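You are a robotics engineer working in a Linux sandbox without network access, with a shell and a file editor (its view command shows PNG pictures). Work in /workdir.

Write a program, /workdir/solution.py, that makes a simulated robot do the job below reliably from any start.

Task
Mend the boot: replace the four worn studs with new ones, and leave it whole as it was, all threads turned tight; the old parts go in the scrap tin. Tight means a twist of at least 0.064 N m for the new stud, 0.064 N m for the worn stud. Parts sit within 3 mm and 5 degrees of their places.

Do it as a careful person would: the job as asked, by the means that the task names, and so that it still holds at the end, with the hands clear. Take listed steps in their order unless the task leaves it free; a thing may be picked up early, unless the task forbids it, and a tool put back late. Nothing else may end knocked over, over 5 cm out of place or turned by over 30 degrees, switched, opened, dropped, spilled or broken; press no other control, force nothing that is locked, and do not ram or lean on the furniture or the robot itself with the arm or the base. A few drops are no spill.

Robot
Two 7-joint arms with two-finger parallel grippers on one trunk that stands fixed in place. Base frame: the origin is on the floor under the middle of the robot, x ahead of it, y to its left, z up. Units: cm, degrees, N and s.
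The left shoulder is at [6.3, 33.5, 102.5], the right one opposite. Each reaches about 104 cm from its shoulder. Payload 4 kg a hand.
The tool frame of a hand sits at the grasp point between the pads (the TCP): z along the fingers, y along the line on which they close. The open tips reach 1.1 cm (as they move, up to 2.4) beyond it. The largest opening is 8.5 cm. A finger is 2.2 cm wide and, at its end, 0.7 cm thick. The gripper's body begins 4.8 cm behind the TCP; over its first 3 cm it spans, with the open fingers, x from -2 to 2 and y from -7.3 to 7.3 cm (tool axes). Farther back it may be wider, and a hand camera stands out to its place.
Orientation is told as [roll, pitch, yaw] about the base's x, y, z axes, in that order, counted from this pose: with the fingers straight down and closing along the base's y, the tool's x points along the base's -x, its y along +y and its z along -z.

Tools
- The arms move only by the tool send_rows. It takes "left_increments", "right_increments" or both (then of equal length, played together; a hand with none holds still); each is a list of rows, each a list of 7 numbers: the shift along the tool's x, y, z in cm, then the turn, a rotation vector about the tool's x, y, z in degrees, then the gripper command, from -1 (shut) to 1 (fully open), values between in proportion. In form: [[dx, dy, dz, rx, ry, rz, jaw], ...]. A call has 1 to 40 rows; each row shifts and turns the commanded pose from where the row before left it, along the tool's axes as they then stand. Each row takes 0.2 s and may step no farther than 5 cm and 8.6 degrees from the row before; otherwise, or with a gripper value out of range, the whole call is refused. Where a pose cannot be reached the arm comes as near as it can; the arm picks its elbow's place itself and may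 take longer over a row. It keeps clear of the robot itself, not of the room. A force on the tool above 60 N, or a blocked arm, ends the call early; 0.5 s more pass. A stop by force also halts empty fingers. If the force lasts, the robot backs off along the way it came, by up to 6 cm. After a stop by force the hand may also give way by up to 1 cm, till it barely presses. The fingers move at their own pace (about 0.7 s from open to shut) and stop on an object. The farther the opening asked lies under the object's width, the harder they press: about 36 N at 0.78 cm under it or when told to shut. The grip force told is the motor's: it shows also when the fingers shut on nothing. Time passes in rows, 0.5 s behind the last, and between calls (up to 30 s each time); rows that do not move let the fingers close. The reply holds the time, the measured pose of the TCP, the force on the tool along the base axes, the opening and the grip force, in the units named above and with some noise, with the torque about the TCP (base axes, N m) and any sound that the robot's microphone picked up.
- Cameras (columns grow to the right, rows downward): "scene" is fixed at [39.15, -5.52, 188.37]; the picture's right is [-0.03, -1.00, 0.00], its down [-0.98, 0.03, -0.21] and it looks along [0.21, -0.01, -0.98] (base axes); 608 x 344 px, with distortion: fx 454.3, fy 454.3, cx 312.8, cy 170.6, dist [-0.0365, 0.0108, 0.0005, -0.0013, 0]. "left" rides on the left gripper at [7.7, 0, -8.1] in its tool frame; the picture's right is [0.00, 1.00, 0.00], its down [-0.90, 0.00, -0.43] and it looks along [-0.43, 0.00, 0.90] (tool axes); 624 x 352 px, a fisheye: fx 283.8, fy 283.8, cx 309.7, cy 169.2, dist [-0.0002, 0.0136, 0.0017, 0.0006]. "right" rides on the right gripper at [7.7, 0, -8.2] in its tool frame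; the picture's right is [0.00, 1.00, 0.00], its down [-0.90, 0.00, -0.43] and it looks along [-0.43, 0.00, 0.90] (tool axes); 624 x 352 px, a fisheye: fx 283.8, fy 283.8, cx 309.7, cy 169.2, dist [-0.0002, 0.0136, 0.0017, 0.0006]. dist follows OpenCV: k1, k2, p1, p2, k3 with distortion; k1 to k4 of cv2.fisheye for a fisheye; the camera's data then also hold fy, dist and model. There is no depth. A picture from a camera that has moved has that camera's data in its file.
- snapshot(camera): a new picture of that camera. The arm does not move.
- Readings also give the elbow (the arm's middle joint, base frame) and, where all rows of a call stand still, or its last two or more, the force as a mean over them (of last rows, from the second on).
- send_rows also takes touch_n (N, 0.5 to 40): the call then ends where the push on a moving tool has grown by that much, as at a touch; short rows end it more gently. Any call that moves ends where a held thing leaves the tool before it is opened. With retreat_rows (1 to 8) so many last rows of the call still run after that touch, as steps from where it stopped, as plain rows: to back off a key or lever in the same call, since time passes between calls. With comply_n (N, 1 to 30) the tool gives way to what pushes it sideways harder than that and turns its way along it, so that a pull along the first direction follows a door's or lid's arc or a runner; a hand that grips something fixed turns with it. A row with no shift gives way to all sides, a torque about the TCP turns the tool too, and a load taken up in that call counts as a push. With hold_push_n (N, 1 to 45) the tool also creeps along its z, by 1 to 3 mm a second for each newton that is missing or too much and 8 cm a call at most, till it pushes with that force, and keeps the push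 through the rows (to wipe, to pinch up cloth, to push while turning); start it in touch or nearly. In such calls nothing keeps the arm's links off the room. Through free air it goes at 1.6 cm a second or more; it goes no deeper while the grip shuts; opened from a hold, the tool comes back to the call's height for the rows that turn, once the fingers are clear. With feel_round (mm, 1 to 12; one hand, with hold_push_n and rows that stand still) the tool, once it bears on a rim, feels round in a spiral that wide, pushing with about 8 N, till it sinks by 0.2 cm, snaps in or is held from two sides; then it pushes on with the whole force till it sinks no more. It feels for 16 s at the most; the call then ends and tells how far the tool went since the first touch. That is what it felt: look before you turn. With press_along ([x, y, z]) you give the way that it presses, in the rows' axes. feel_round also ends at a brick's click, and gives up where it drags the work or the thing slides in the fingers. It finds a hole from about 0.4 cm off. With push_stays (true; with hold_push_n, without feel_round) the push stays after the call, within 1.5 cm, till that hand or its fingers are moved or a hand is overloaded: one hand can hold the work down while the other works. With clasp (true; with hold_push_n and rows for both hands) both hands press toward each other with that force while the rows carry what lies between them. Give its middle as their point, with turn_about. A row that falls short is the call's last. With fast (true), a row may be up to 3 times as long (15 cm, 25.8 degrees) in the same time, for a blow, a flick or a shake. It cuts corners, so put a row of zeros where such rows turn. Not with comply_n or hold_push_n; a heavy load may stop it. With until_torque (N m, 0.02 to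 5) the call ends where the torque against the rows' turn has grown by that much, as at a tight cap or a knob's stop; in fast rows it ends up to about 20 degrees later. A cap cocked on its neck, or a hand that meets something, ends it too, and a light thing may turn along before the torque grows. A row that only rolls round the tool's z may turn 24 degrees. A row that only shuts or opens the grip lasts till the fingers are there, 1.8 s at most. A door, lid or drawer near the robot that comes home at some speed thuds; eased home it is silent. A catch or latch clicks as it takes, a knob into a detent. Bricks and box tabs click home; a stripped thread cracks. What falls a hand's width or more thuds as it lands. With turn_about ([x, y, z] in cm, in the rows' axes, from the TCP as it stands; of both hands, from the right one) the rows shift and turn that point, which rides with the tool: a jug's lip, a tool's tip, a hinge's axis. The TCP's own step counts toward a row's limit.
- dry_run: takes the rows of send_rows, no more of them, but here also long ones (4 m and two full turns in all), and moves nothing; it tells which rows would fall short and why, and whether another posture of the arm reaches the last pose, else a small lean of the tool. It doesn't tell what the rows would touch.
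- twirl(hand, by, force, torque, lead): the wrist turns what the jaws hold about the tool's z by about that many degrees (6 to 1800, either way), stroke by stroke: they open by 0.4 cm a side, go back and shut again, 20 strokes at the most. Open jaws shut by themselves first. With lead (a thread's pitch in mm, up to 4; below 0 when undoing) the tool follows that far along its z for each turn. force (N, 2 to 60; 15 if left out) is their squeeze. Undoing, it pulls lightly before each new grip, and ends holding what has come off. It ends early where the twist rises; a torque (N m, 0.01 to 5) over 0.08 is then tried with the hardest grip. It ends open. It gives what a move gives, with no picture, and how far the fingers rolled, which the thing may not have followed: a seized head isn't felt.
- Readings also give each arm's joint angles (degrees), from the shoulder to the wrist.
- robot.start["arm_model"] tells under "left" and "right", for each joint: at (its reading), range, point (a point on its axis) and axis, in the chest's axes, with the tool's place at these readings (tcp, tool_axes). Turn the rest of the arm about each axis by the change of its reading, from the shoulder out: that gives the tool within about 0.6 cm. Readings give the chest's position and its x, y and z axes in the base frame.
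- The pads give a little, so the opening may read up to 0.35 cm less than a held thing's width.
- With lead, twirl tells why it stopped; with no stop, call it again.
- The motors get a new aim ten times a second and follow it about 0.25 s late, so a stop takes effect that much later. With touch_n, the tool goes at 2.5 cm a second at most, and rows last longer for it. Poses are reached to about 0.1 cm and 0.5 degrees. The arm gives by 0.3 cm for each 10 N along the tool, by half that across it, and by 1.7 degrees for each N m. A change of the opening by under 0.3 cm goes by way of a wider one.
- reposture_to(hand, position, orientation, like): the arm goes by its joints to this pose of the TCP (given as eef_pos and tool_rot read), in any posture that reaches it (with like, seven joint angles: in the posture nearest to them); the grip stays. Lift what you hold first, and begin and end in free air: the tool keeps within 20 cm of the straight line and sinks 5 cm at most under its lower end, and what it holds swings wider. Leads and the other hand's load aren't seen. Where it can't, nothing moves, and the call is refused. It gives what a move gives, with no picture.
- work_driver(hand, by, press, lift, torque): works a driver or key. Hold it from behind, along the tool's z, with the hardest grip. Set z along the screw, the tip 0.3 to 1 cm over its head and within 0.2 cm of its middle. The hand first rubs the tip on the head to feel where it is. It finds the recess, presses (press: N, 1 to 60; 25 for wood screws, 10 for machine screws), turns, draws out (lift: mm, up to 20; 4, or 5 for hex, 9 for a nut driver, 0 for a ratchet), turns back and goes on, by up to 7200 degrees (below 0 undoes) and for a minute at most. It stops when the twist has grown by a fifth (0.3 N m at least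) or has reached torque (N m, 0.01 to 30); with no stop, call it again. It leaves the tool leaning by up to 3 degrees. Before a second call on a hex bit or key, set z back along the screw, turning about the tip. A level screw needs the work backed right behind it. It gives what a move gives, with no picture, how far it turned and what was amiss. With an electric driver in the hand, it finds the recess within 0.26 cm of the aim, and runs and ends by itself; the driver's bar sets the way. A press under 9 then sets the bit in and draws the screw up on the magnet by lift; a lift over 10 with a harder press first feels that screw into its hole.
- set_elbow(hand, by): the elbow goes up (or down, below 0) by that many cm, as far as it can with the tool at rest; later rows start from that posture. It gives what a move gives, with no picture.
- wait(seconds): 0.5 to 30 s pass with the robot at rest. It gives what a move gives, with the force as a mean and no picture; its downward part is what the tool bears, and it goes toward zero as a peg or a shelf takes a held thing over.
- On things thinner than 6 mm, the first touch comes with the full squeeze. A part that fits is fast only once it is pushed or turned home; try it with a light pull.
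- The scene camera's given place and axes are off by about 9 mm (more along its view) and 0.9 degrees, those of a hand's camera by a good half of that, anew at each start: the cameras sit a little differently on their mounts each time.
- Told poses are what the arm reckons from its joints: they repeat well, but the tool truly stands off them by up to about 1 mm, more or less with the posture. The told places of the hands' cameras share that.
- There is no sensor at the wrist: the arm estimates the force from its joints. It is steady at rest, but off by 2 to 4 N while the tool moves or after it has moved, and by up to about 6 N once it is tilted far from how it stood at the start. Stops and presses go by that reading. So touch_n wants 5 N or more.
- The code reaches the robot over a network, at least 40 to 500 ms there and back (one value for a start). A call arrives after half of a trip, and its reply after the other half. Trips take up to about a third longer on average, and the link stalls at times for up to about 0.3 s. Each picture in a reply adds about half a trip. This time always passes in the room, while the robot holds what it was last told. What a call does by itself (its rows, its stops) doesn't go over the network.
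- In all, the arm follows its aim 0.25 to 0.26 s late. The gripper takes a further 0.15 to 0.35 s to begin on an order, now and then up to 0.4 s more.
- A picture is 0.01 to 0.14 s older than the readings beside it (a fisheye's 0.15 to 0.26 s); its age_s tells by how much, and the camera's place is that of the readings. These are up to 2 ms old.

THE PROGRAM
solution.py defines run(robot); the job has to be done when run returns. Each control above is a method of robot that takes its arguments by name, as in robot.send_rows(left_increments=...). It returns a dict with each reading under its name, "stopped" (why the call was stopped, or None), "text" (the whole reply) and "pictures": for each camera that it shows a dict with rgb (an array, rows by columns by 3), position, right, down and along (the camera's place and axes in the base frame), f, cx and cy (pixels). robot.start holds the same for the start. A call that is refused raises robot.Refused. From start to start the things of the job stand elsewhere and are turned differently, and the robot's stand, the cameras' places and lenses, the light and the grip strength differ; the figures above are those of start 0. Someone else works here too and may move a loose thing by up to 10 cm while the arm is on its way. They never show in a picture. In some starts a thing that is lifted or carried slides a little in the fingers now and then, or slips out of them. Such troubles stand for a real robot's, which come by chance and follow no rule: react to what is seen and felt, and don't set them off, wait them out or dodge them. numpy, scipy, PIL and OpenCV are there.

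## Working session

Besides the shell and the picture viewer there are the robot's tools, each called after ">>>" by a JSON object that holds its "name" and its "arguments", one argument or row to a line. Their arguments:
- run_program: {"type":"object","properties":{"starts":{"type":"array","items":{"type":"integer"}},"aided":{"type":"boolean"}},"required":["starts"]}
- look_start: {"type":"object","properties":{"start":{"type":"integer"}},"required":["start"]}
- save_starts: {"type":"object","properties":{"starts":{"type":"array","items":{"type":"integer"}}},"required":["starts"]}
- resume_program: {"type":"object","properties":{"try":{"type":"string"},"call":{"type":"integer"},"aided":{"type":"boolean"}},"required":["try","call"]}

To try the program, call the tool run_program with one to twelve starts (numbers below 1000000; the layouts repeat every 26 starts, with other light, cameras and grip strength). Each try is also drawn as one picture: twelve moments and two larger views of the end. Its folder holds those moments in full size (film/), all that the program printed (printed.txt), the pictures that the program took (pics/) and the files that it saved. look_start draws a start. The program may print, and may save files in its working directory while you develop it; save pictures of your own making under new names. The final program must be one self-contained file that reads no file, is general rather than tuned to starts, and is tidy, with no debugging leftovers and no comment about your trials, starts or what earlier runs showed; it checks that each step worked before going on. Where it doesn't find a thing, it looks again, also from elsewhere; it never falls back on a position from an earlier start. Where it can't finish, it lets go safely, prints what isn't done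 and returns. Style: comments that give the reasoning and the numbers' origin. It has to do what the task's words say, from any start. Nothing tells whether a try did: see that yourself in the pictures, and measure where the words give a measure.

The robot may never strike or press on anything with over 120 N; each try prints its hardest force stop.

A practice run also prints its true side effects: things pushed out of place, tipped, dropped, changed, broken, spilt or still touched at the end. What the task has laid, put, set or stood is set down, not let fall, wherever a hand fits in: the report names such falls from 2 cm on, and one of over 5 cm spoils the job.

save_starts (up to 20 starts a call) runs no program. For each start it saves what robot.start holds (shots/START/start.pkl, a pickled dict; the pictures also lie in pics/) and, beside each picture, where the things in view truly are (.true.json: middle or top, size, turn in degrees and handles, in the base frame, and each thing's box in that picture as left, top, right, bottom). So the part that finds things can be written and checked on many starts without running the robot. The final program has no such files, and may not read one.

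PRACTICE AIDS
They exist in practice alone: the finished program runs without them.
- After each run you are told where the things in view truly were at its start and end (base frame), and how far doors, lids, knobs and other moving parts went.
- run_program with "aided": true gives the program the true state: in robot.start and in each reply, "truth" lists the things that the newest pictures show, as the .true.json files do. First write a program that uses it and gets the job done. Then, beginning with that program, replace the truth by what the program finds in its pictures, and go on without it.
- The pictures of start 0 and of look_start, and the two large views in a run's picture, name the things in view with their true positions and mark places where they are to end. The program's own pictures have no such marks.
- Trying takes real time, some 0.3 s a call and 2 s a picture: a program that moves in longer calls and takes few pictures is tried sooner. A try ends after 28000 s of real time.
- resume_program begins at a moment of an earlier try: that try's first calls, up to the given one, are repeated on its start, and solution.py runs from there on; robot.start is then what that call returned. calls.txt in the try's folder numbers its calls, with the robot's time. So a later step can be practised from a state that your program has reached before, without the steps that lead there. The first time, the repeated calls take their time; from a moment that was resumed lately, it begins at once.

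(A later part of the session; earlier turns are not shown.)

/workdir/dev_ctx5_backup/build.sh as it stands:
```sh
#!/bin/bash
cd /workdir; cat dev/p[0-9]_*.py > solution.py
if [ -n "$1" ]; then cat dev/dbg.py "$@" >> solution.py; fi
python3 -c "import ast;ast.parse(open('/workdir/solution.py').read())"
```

>>> {"name": "run_program", "arguments": {
  "starts": [112,113,114,115,116,117,118,119,120,121,122,123]
}}

```text
start 112: the program ran to its end; ended at 1640 s after 684 calls; force stops 0; side effects: none; picture: runs/018_start112/film.png
truly, at the start (base frame, cm): new stud middle [77.0, -36.5, 76.3], turned -45.0 degrees; new stud middle [78.1, -25.6, 76.3], turned -154.0 degrees; new stud middle [72.4, -20.6, 76.3], turned 57.0 degrees; new stud middle [53.3, -13.8, 76.3], turned -142.0 degrees; new stud middle [65.0, 5.0, 91.4], turned -90.0 degrees; new stud middle [69.0, 5.0, 91.4], turned -90.0 degrees; worn stud middle [64.2, -8.1, 91.0], turned -90.0 degrees; worn stud middle [69.8, -8.1, 91.0], turned -90.0 degrees; worn stud middle [64.3, -13.7, 91.0], turned -90.0 degrees; worn stud middle [69.3, -13.7, 91.0], turned -90.0 degrees; scrap tin top [67.3, 18.6, 75.4], turned -84.0 degrees; rugby boot middle [66.9, -5.8, 85.9], turned -90.0 degrees; scrap tin middle [67.3, 18.6, 76.4], turned -84.0 degrees; iron boot jack middle [67.0, -4.0, 82.0], turned -90.0 degrees; stud block middle [65.5, -30.0, 75.9], turned -90.0 degrees
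truly, at the end (base frame, cm): new stud middle [64.3, -8.0, 91.5], turned -169.0 degrees; new stud middle [69.2, -13.7, 91.5], turned 21.0 degrees; new stud middle [69.9, -8.1, 91.4], turned -103.0 degrees; new stud middle [64.2, -13.6, 91.5], turned 17.0 degrees; new stud middle [65.4, 5.1, 91.4], turned -91.0 degrees; new stud middle [69.4, 5.0, 91.4], turned -91.0 degrees; worn stud middle [64.7, 18.2, 76.2], turned 159.0 degrees; worn stud middle [67.0, 21.1, 76.2], turned 162.0 degrees; worn stud middle [68.9, 19.0, 76.3], turned 109.0 degrees; worn stud middle [69.1, 20.9, 76.3], turned 149.0 degrees; scrap tin top [67.3, 18.6, 75.4], turned -84.0 degrees
Fitting the near middle stud: there is no stud between the fingers
Done: four new studs are tight and the four worn ones are in the tin.

start 113: the program ran to its end; ended at 1362 s after 580 calls; force stops 0; side effects: none; picture: runs/018_start113/film.png
truly, at the start (base frame, cm): new stud middle [50.2, -28.9, 76.3], turned -171.0 degrees; new stud middle [52.6, -21.9, 76.3], turned -2.0 degrees; new stud middle [69.0, -34.8, 76.3], turned 154.0 degrees; new stud middle [51.2, -35.4, 76.3], turned -81.0 degrees; new stud middle [60.0, 5.0, 91.4], turned -90.0 degrees; new stud middle [64.0, 5.0, 91.4], turned -90.0 degrees; worn stud middle [59.2, -8.1, 91.0], turned -90.0 degrees; worn stud middle [64.8, -8.1, 91.0], turned -90.0 degrees; worn stud middle [59.3, -13.7, 91.0], turned -90.0 degrees; worn stud middle [64.3, -13.7, 91.0], turned -90.0 degrees; scrap tin top [57.9, 18.6, 75.4], turned -84.0 degrees; rugby boot middle [61.9, -5.8, 85.9], turned -90.0 degrees; scrap tin middle [57.9, 18.6, 76.4], turned -84.0 degrees; iron boot jack middle [62.0, -4.0, 82.0], turned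 -90.0 degrees; stud block middle [60.5, -30.0, 75.9], turned -90.0 degrees
truly, at the end (base frame, cm): new stud middle [59.1, -13.5, 91.5], turned 62.0 degrees; new stud middle [59.2, -7.9, 91.5], turned -102.0 degrees; new stud middle [64.8, -8.1, 91.4], turned 14.0 degrees; new stud middle [64.1, -13.7, 91.5], turned 154.0 degrees; new stud middle [60.4, 5.1, 91.4], turned -92.0 degrees; new stud middle [64.4, 5.0, 91.4], turned -92.0 degrees; worn stud middle [55.5, 18.1, 76.2], turned 145.0 degrees; worn stud middle [58.2, 16.0, 76.2], turned -169.0 degrees; worn stud middle [57.6, 20.8, 76.2], turned -166.0 degrees; worn stud middle [60.5, 18.6, 76.2], turned 148.0 degrees; scrap tin top [57.9, 18.6, 75.4], turned -84.0 degrees
Done: four new studs are tight and the four worn ones are in the tin.

start 114: the program ran to its end; ended at 1929 s after 763 calls; force stops 0; side effects: none; picture: runs/018_start114/film.png
truly, at the start (base frame, cm): new stud middle [68.7, -10.2, 76.3], turned -39.0 degrees; new stud middle [70.2, -14.2, 76.3], turned 121.0 degrees; new stud middle [57.2, -13.0, 76.3], turned 153.0 degrees; new stud middle [48.6, -13.7, 76.3], turned 164.0 degrees; new stud middle [60.0, 15.0, 91.4], turned -90.0 degrees; new stud middle [64.0, 15.0, 91.4], turned -90.0 degrees; worn stud middle [59.2, 1.9, 91.0], turned -90.0 degrees; worn stud middle [64.8, 1.9, 91.0], turned -90.0 degrees; worn stud middle [59.3, -3.7, 91.0], turned -90.0 degrees; worn stud middle [64.3, -3.7, 91.0], turned -90.0 degrees; scrap tin top [61.1, 27.6, 75.4], turned -87.0 degrees; rugby boot middle [61.9, 4.2, 85.9], turned -90.0 degrees; scrap tin middle [61.1, 27.6, 76.4], turned -87.0 degrees; iron boot jack middle [62.0, 6.0, 82.0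], turned -90.0 degrees; stud block middle [60.5, -20.0, 75.9], turned -90.0 degrees
truly, at the end (base frame, cm): new stud middle [59.1, -3.5, 91.5], turned 150.0 degrees; new stud middle [64.8, 1.9, 91.4], turned 86.0 degrees; new stud middle [59.2, 2.1, 91.5], turned 40.0 degrees; new stud middle [64.1, -3.7, 91.5], turned -129.0 degrees; new stud middle [60.4, 15.1, 91.4], turned -92.0 degrees; new stud middle [64.4, 15.0, 91.4], turned -92.0 degrees; worn stud middle [63.5, 30.2, 76.2], turned 171.0 degrees; worn stud middle [58.6, 30.0, 76.2], turned 173.0 degrees; worn stud middle [61.2, 26.8, 76.2], turned 166.0 degrees; worn stud middle [60.9, 30.1, 76.2], turned -58.0 degrees; scrap tin top [61.1, 27.6, 75.4], turned -87.0 degrees
Fitting the far toe stud: there is no stud between the fingers
Done: four new studs are tight and the four worn ones are in the tin.

start 115: the program ran to its end; ended at 1614 s after 603 calls; force stops 0; side effects: none; picture: runs/018_start115/film.png
truly, at the start (base frame, cm): new stud middle [71.3, -20.6, 76.3], turned 6.0 degrees; new stud middle [70.5, -15.1, 76.3], turned -43.0 degrees; new stud middle [71.6, -5.7, 76.3], turned -68.0 degrees; new stud middle [51.4, -7.3, 76.3], turned 120.0 degrees; new stud middle [60.0, 20.0, 91.4], turned -90.0 degrees; new stud middle [64.0, 20.0, 91.4], turned -90.0 degrees; worn stud middle [59.2, 6.9, 91.0], turned -90.0 degrees; worn stud middle [64.8, 6.9, 91.0], turned -90.0 degrees; worn stud middle [59.3, 1.3, 91.0], turned -90.0 degrees; worn stud middle [64.3, 1.3, 91.0], turned -90.0 degrees; scrap tin top [64.0, 33.7, 75.4], turned -88.0 degrees; rugby boot middle [61.9, 9.2, 85.9], turned -90.0 degrees
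truly, at the end (base frame, cm): new stud middle [59.2, 7.0, 91.5], turned 171.0 degrees; new stud middle [59.1, 1.4, 91.5], turned 129.0 degrees; new stud middle [64.8, 6.8, 91.4], turned 159.0 degrees; new stud middle [64.1, 1.3, 91.5], turned 5.0 degrees; new stud middle [60.4, 20.1, 91.4], turned -92.0 degrees; new stud middle [64.4, 20.0, 91.4], turned -92.0 degrees; worn stud middle [61.5, 33.7, 76.2], turned 168.0 degrees; worn stud middle [64.0, 36.3, 76.2], turned 171.0 degrees; worn stud middle [64.1, 31.3, 76.2], turned 116.0 degrees; scrap tin top [64.0, 33.7, 75.4], turned -88.0 degrees
Done: four new studs are tight and the four worn ones are in the tin.

start 116: the program ran to its end; ended at 1692 s after 618 calls; force stops 0; side effects: none; picture: runs/018_start116/film.png
truly, at the start (base frame, cm): new stud middle [48.7, -29.2, 76.3], turned 29.0 degrees; new stud middle [51.2, -36.6, 76.3], turned 40.0 degrees; new stud middle [69.3, -44.2, 76.3], turned 47.0 degrees; new stud middle [71.5, -38.9, 76.3], turned 69.0 degrees; new stud middle [60.0, 0.0, 91.4], turned -90.0 degrees; new stud middle [64.0, 0.0, 91.4], turned -90.0 degrees; worn stud middle [59.2, -13.1, 91.0], turned -90.0 degrees; worn stud middle [64.8, -13.1, 91.0], turned -90.0 degrees; worn stud middle [59.3, -18.7, 91.0], turned -90.0 degrees; worn stud middle [64.3, -18.7, 91.0], turned -90.0 degrees; scrap tin top [60.1, 12.4, 75.4], turned -89.0 degrees; rugby boot middle [61.9, -10.8, 85.9], turned -90.0 degrees; iron boot jack middle [62.0, -9.0, 82.0], turned -90.0 degrees; scrap tin middle [60.1, 12.4, 76.4], turned -89.0 degrees
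truly, at the end (base frame, cm): new stud middle [64.1, -18.8, 91.5], turned -96.0 degrees; new stud middle [59.1, -18.7, 91.5], turned -89.0 degrees; new stud middle [64.8, -13.2, 91.4], turned -78.0 degrees; new stud middle [59.2, -13.1, 91.4], turned -56.0 degrees; new stud middle [60.3, 0.0, 91.4], turned -91.0 degrees; new stud middle [64.3, -0.1, 91.4], turned -91.0 degrees; worn stud middle [60.1, 12.2, 76.2], turned 164.0 degrees; worn stud middle [57.6, 14.8, 76.2], turned 166.0 degrees; worn stud middle [62.3, 15.3, 76.2], turned -178.0 degrees; worn stud middle [57.9, 10.3, 76.2], turned 136.0 degrees; scrap tin top [60.1, 12.4, 75.4], turned -89.0 degrees
Fitting the far toe stud: there is no stud between the fingers
Done: four new studs are tight and the four worn ones are in the tin.

start 117: the program ran to its end; ended at 1679 s after 690 calls; force stops 0; side effects: none; picture: runs/018_start117/film.png
truly, at the start (base frame, cm): new stud middle [44.5, 10.7, 76.3], turned -28.0 degrees; new stud middle [66.1, -2.1, 76.3], turned -178.0 degrees; new stud middle [58.0, -28.8, 76.3], turned 142.0 degrees; new stud middle [53.0, -30.1, 76.3], turned 144.0 degrees; new stud middle [55.0, 15.0, 91.4], turned -90.0 degrees; new stud middle [59.0, 15.0, 91.4], turned -90.0 degrees; worn stud middle [54.2, 1.9, 91.0], turned -90.0 degrees; worn stud middle [59.8, 1.9, 91.0], turned -90.0 degrees; worn stud middle [54.3, -3.7, 91.0], turned -90.0 degrees; worn stud middle [59.3, -3.7, 91.0], turned -90.0 degrees; scrap tin top [57.6, 27.9, 75.4], turned -85.0 degrees; rugby boot middle [56.9, 4.2, 85.9], turned -90.0 degrees
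truly, at the end (base frame, cm): new stud middle [59.9, 1.9, 91.4], turned 86.0 degrees; new stud middle [54.2, -3.6, 91.5], turned -39.0 degrees; new stud middle [59.2, -3.7, 91.5], turned -153.0 degrees; new stud middle [54.3, 2.0, 91.5], turned -11.0 degrees; new stud middle [55.4, 15.1, 91.4], turned -92.0 degrees; new stud middle [59.4, 15.0, 91.4], turned -92.0 degrees; worn stud middle [60.1, 28.2, 76.2], turned 176.0 degrees; worn stud middle [57.4, 30.5, 76.2], turned 177.0 degrees; worn stud middle [55.1, 27.7, 76.2], turned 161.0 degrees; worn stud middle [57.8, 25.5, 76.2], turned -143.0 degrees; scrap tin top [57.6, 27.9, 75.4], turned -85.0 degrees
Fitting the far toe stud: the right hand did not get there (stopped in row 4 (right hand): the held thing left the tool; the commanded pose is now the measured one)
Done: four new studs are tight and the four worn ones are in the tin.

start 118: the program ran to its end; ended at 1651 s after 583 calls; force stops 0; side effects: none; picture: runs/018_start118/film.png
truly, at the start (base frame, cm): new stud middle [56.4, -38.3, 76.3], turned -93.0 degrees; new stud middle [48.2, -41.2, 76.3], turned 62.0 degrees; new stud middle [58.0, -42.6, 76.3], turned 75.0 degrees; new stud middle [69.4, -21.6, 76.3], turned -71.0 degrees; new stud middle [55.0, 5.0, 91.4], turned -90.0 degrees; new stud middle [59.0, 5.0, 91.4], turned -90.0 degrees; worn stud middle [54.2, -8.1, 91.0], turned -90.0 degrees; worn stud middle [59.8, -8.1, 91.0], turned -90.0 degrees; worn stud middle [54.3, -13.7, 91.0], turned -90.0 degrees; worn stud middle [59.3, -13.7, 91.0], turned -90.0 degrees; scrap tin top [52.5, 19.1, 75.4], turned -91.0 degrees; rugby boot middle [56.9, -5.8, 85.9], turned -90.0 degrees; iron boot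 jack middle [57.0, -4.0, 82.0], turned -90.0 degrees; scrap tin middle [52.5, 19.1, 76.4], turned -91.0 degrees; stud block middle [55.5, -30.0, 75.9], turned -90.0 degrees
truly, at the end (base frame, cm): new stud middle [59.1, -13.5, 91.5], turned 84.0 degrees; new stud middle [59.8, -8.0, 91.4], turned -55.0 degrees; new stud middle [54.1, -13.4, 91.5], turned -44.0 degrees; new stud middle [54.2, -7.8, 91.5], turned 155.0 degrees; new stud middle [55.4, 5.3, 91.4], turned -92.0 degrees; new stud middle [59.4, 5.2, 91.4], turned -92.0 degrees; worn stud middle [52.6, 19.2, 76.2], turned 172.0 degrees; worn stud middle [50.0, 17.3, 76.2], turned 174.0 degrees; worn stud middle [50.0, 21.7, 76.2], turned 173.0 degrees; worn stud middle [55.0, 16.7, 76.2], turned 168.0 degrees; scrap tin top [52.5, 19.1, 75.4], turned -91.0 degrees
Done: four new studs are tight and the four worn ones are in the tin.

start 119: the program ran to its end; ended at 1368 s after 571 calls; force stops 0; side effects: none; picture: runs/018_start119/film.png
truly, at the start (base frame, cm): new stud middle [48.4, -32.8, 76.3], turned -8.0 degrees; new stud middle [50.3, 1.5, 76.3], turned -116.0 degrees; new stud middle [57.5, -42.2, 76.3], turned 117.0 degrees; new stud middle [64.1, -41.6, 76.3], turned 146.0 degrees; new stud middle [60.0, 5.0, 91.4], turned -90.0 degrees; new stud middle [64.0, 5.0, 91.4], turned -90.0 degrees; worn stud middle [59.2, -8.1, 91.0], turned -90.0 degrees; worn stud middle [64.8, -8.1, 91.0], turned -90.0 degrees; worn stud middle [59.3, -13.7, 91.0], turned -90.0 degrees; worn stud middle [64.3, -13.7, 91.0], turned -90.0 degrees; scrap tin top [55.4, 19.0, 75.4], turned -91.0 degrees; rugby boot middle [61.9, -5.8, 85.9], turned -90.0 degrees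; scrap tin middle [55.4, 19.0, 76.4], turned -91.0 degrees; iron boot jack middle [62.0, -4.0, 82.0], turned -90.0 degrees
truly, at the end (base frame, cm): new stud middle [64.1, -13.6, 91.5], turned -138.0 degrees; new stud middle [59.1, -7.9, 91.5], turned -18.0 degrees; new stud middle [64.7, -8.0, 91.4], turned 1.0 degrees; new stud middle [59.1, -13.5, 91.5], turned 26.0 degrees; new stud middle [60.3, 5.2, 91.4], turned -91.0 degrees; new stud middle [64.3, 5.1, 91.4], turned -91.0 degrees; worn stud middle [55.3, 19.2, 76.2], turned 171.0 degrees; worn stud middle [52.7, 16.7, 76.2], turned 170.0 degrees; worn stud middle [57.7, 16.6, 76.2], turned -167.0 degrees; worn stud middle [57.4, 21.6, 76.2], turned 174.0 degrees
Done: four new studs are tight and the four worn ones are in the tin.

start 120: the program ran to its end; ended at 1648 s after 644 calls; force stops 0; side effects: none; picture: runs/018_start120/film.png
truly, at the start (base frame, cm): new stud middle [67.5, -32.2, 76.3], turned 30.0 degrees; new stud middle [49.6, -0.5, 76.3], turned -55.0 degrees; new stud middle [58.4, -33.2, 76.3], turned -30.0 degrees; new stud middle [71.4, -26.0, 76.3], turned -28.0 degrees; new stud middle [60.0, 10.0, 91.4], turned -90.0 degrees; new stud middle [64.0, 10.0, 91.4], turned -90.0 degrees; worn stud middle [59.2, -3.1, 91.0], turned -90.0 degrees; worn stud middle [64.8, -3.1, 91.0], turned -90.0 degrees; worn stud middle [59.3, -8.7, 91.0], turned -90.0 degrees; worn stud middle [64.3, -8.7, 91.0], turned -90.0 degrees; scrap tin top [65.3, 22.6, 75.4], turned -87.0 degrees; rugby boot middle [61.9, -0.8, 85.9], turned -90.0 degrees
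truly, at the end (base frame, cm): new stud middle [59.2, -3.0, 91.5], turned -66.0 degrees; new stud middle [59.1, -8.6, 91.5], turned 44.0 degrees; new stud middle [64.1, -8.7, 91.5], turned -152.0 degrees; new stud middle [64.8, -3.1, 91.4], turned 164.0 degrees
Done: four new studs are tight and the four worn ones are in the tin.

start 121: the program ran to its end; ended at 1526 s after 573 calls; force stops 0; side effects: none; picture: runs/018_start121/film.png
truly, at the start (base frame, cm): new stud middle [74.5, -24.0, 76.3], turned 9.0 degrees; new stud middle [54.8, -28.3, 76.3], turned -14.0 degrees; new stud middle [54.2, -14.8, 76.3], turned 94.0 degrees; new stud middle [74.8, -33.0, 76.3], turned -55.0 degrees; new stud middle [65.0, 5.0, 91.4], turned -90.0 degrees; new stud middle [69.0, 5.0, 91.4], turned -90.0 degrees; worn stud middle [64.2, -8.1, 91.0], turned -90.0 degrees; worn stud middle [69.8, -8.1, 91.0], turned -90.0 degrees; worn stud middle [64.3, -13.7, 91.0], turned -90.0 degrees; worn stud middle [69.3, -13.7, 91.0], turned -90.0 degrees; scrap tin top [68.3, 17.8, 75.4], turned -97.0 degrees; rugby boot middle [66.9, -5.8, 85.9], turned -90.0 degrees; iron boot jack middle [67.0, -4.0, 82.0], turned -90.0 degrees; scrap tin middle [68.3, 17.8, 76.4], turned -97.0 degrees
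truly, at the end (base frame, cm): new stud middle [64.1, -7.9, 91.5], turned -124.0 degrees; new stud middle [69.0, -13.7, 91.5], turned -152.0 degrees; new stud middle [64.0, -13.5, 91.5], turned -98.0 degrees; new stud middle [69.7, -8.1, 91.4], turned 147.0 degrees; new stud middle [65.4, 5.2, 91.4], turned -92.0 degrees; new stud middle [69.4, 5.0, 91.4], turned -92.0 degrees; worn stud middle [68.1, 20.3, 76.2], turned 174.0 degrees; worn stud middle [63.6, 17.4, 76.4], turned 67.0 degrees; worn stud middle [70.8, 19.9, 76.2], turned 160.0 degrees; worn stud middle [65.8, 17.7, 76.2], turned 138.0 degrees
Done: four new studs are tight and the four worn ones are in the tin.

start 122: the program ran to its end; ended at 1578 s after 660 calls; force stops 0; side effects: none; picture: runs/018_start122/film.png
truly, at the start (base frame, cm): new stud middle [59.4, 43.7, 76.3], turned -90.0 degrees; new stud middle [42.8, 29.8, 76.3], turned 150.0 degrees; new stud middle [55.8, 47.7, 76.3], turned -142.0 degrees; new stud middle [63.4, 41.7, 76.3], turned -128.0 degrees; new stud middle [35.3, 49.5, 91.4], turned -45.0 degrees; new stud middle [38.2, 52.3, 91.4], turned -45.0 degrees; worn stud middle [44.0, 39.7, 91.0], turned -45.0 degrees; worn stud middle [48.0, 43.6, 91.0], turned -45.0 degrees; worn stud middle [48.1, 35.8, 91.0], turned -45.0 degrees; worn stud middle [51.6, 39.3, 91.0], turned -45.0 degrees; scrap tin top [28.5, 60.3, 75.4], turned -48.0 degrees; rugby boot middle [44.3, 43.3, 85.9], turned -45.0 degrees; iron boot jack middle [43.1, 44.5, 82.0], turned -45.0 degrees; canvas white lid middle [52.3, 60.8, 76.4], turned -60.0 degrees; scrap tin middle [28.5, 60.3, 76.4], turned -48.0 degrees; black polish lid middle [60.1, 54.4, 76.4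], turned -35.0 degrees
truly, at the end (base frame, cm): new stud middle [47.8, 36.0, 91.5], turned 55.0 degrees; new stud middle [51.4, 39.4, 91.5], turned -117.0 degrees; new stud middle [43.8, 39.9, 91.5], turned 141.0 degrees; new stud middle [47.9, 43.8, 91.5], turned 108.0 degrees; new stud middle [35.4, 50.0, 91.4], turned -46.0 degrees; new stud middle [38.3, 52.7, 91.4], turned -46.0 degrees; worn stud middle [28.5, 60.3, 76.2], turned -101.0 degrees; worn stud middle [25.0, 60.5, 76.2], turned -113.0 degrees; scrap tin top [28.5, 60.3, 75.4], turned -48.0 degrees; rugby boot middle [44.2, 43.5, 85.9], turned -46.0 degrees; scrap tin middle [28.5, 60.3, 76.4], turned -48.0 degrees
Finding the boot: the scrap tin was not found
Done: four new studs are tight and the four worn ones are in the tin.

start 123: the program ran to its end; ended at 1531 s after 612 calls; force stops 0; side effects: none; picture: runs/018_start123/film.png
truly, at the start (base frame, cm): new stud middle [57.9, -42.7, 76.3], turned 137.0 degrees; new stud middle [59.4, -37.6, 76.3], turned -32.0 degrees; new stud middle [73.2, -25.3, 76.3], turned -139.0 degrees; new stud middle [54.1, -21.7, 76.3], turned -170.0 degrees; new stud middle [60.0, 5.0, 91.4], turned -90.0 degrees; new stud middle [64.0, 5.0, 91.4], turned -90.0 degrees; worn stud middle [59.2, -8.1, 91.0], turned -90.0 degrees; worn stud middle [64.8, -8.1, 91.0], turned -90.0 degrees; worn stud middle [59.3, -13.7, 91.0], turned -90.0 degrees; worn stud middle [64.3, -13.7, 91.0], turned -90.0 degrees; scrap tin top [65.2, 18.4, 75.4], turned -99.0 degrees; rugby boot middle [61.9, -5.8, 85.9], turned -90.0 degrees; stud block middle [60.5, -30.0, 75.9], turned -90.0 degrees
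truly, at the end (base frame, cm): new stud middle [59.1, -13.4, 91.5], turned 22.0 degrees; new stud middle [64.1, -13.6, 91.5], turned -79.0 degrees; new stud middle [64.8, -8.0, 91.4], turned 81.0 degrees; new stud middle [59.2, -7.8, 91.5], turned 47.0 degrees; new stud middle [60.4, 5.3, 91.4], turned -92.0 degrees; new stud middle [64.4, 5.1, 91.4], turned -92.0 degrees; worn stud middle [67.8, 17.3, 76.2], turned 172.0 degrees; worn stud middle [62.2, 18.7, 76.2], turned 135.0 degrees; worn stud middle [64.0, 19.5, 76.5], turned 101.0 degrees; worn stud middle [67.7, 20.4, 76.2], turned 165.0 degrees; scrap tin top [65.2, 18.4, 75.4], turned -99.0 degrees
Done: four new studs are tight and the four worn ones are in the tin.
```

```bash
cd /workdir; ls; cat dev/build.sh; ls runs | tail -30; wc -l solution.py dev/p*.py
```

```text
dev
dev_ctx5_backup
dev_ctx6_backup
dev_ctx7_backup
dev_run017
montage.py
pics
runs
shots
solution.py
start0
view
#!/bin/bash
# build.sh final | dev [test.py]
cd /workdir
if [ "$1" = final ]; then cat dev/p[0-9]_*.py | grep -v '#dbg$' > solution.py
else cat dev/p[0-9]_*.py dev/dbg.py $2 > solution.py; fi
python3 -c "import ast;ast.parse(open('/workdir/solution.py').read())"
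016_start29
016_start30
016_start5
016_start59
016_start63
016_start8
017_start100
017_start101
017_start102
017_start103
017_start104
017_start105
017_start106
017_start107
017_start108
017_start109
017_start110
017_start111
018_start112
018_start113
018_start114
018_start115
018_start116
018_start117
018_start118
018_start119
018_start120
018_start121
018_start122
018_start123
  1919 solution.py
    35 dev/p0_head.py
   131 dev/p1_geo.py
   193 dev/p2_arm.py
   141 dev/p3_see.py
   184 dev/p4_stud.py
   327 dev/p5_bench.py
   229 dev/p6_plan.py
   646 dev/p7_job.py
  3805 total
```

```bash
cd /workdir; ls runs/018_start122 | head -30; cat runs/018_start122/printed.txt | head; grep -v '^#' runs/018_start122/log.txt | cut -c1-170 | head -40
```

```text
calls.txt
film
film.png
log.txt
pics
printed.txt
solution.py
start.pkl
v0003.pkl
v0005.pkl
v0007.pkl
v0009.pkl
v0011.pkl
v0013.pkl
v0015.pkl
v0017.pkl
v0019.pkl
v0021.pkl
v0023.pkl
v0025.pkl
v0027.pkl
v0029.pkl
v0031.pkl
v0033.pkl
v0038.pkl
v0040.pkl
v0042.pkl
v0044.pkl
v0046.pkl
v0048.pkl
Finding the boot: the scrap tin was not found
Done: four new studs are tight and the four worn ones are in the tin.
cal left 6 [0.091, -0.128, 0.177, -0.005, -0.009, -0.003] 0.131 [[44.045, 39.687, 90.641], [48.033, 43.658, 90.641], [48.079, 35.775, 90.641], [51.644, 39.322, 90.641]]
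survey 8 2.5n@-0,11 2.5n@9,12 2.4n@5,11 1.8n@3,-11 0.5n@38,-16 0.5n@-10,15 0.5n@7,-4 0.5n@34,-16 False True True
TROUBLE Finding the boot Trouble('the scrap tin was not found') ('prepare<persist', 61.7, 33)
cal left 6 [0.034, -0.138, 0.133, -0.007, -0.005, -0.003] 0.091 [[44.038, 39.69, 90.693], [48.014, 43.667, 90.693], [48.065, 35.783, 90.693], [51.627, 39.334, 90.693]]
survey 8 2.5n@-0,11 2.5n@9,12 2.5n@5,11 2.1n@3,-11 0.5n@38,-16 0.5n@42,-16 0.5n@-9,15 0.4n@-17,-8 True True True
seat 0 [-0.009, 0.006, 0.0] []
follows 0.0 []
out 0 2160 1.78 []
tin [-28.344, 0.866] 0 0.0
seat 1 [-0.102, 0.117, 0.0] []
follows -0.3 []
out 1 2160 1.7 []
tin [-28.331, 0.847] 1 0.0
seat 2 [0.176, 0.157, 0.0] []
follows -0.2 []
out 2 2160 1.7 []
tin [-28.337, 0.836] 2 0.0
seat 3 [-0.093, 0.118, 0.0] []
follows 0.0 []
out 3 2160 1.78 []
tin [-28.329, 0.845] 3 0.0
survey 8 2.6n@-0,11 2.4n@9,12 2.4n@5,11 1.9n@3,-11 0.8n@-21,-4 0.7n@7,-4 0.5n@38,-16 0.5n@34,-16 True True True
seen [55.834, 47.757, 76.043] 0.0 0.0 [0.12] [] 2
pick left [-0.187, 11.339] 6.0 0 0.45 0.0 False 1.112
rested [30.0, -12.0]
seen [60.657, 9.784, 76.043] 0.0 0.0 [0.15] [] 2
pick left [30.108, -12.059] 0.0 0 0.3 0.0 True 2.0
seat 0 [0.002, -0.099, 0.0] []
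placed [-0.03, -0.031, 0.627] [1.4, -1.7, 1.0] [] []
twirled 600  rolled: 154.0 strokes: 3 stopped: the twist at the wrist rose to the torque asked for [] []
twirled 40  rolled: 2.0 strokes: 2 stopped: the twist at the wrist rose to the torque asked for [] []
survey 8 2.4n@9,12 2.3n@5,11 1.7n@3,-11 0.7n@-21,-4 0.6n@7,-4 0.5n@34,-16 0.5n@-9,15 0.5n@38,-16 True True True
seen [63.406, 41.71, 76.043] 0.0 0.0 [0.1] [] 2
pick left [9.442, 12.431] 0.0 0 0.3 0.0 True 1.077
seat 1 [0.028, -0.099, 0.0] []
placed [0.027, 0.035, 0.627] [0.3, -1.5, 3.3] [] []
twirled 600  rolled: 143.0 strokes: 3 stopped: the twist at the wrist rose to the torque asked for [] []
twirled 40  rolled: 2.0 strokes: 2 stopped: the twist at the wrist rose to the torque asked for [] []
survey 8 2.5n@5,11 1.8n@3,-11 0.8n@-21,-4 0.5n@7,-4 0.5n@38,-16 0.5n@-9,15 0.5n@34,-16 0.4n@25,-16 True True True
seen [59.437, 43.748, 76.043] 0.0 0.0 [0.1] [] 1
```

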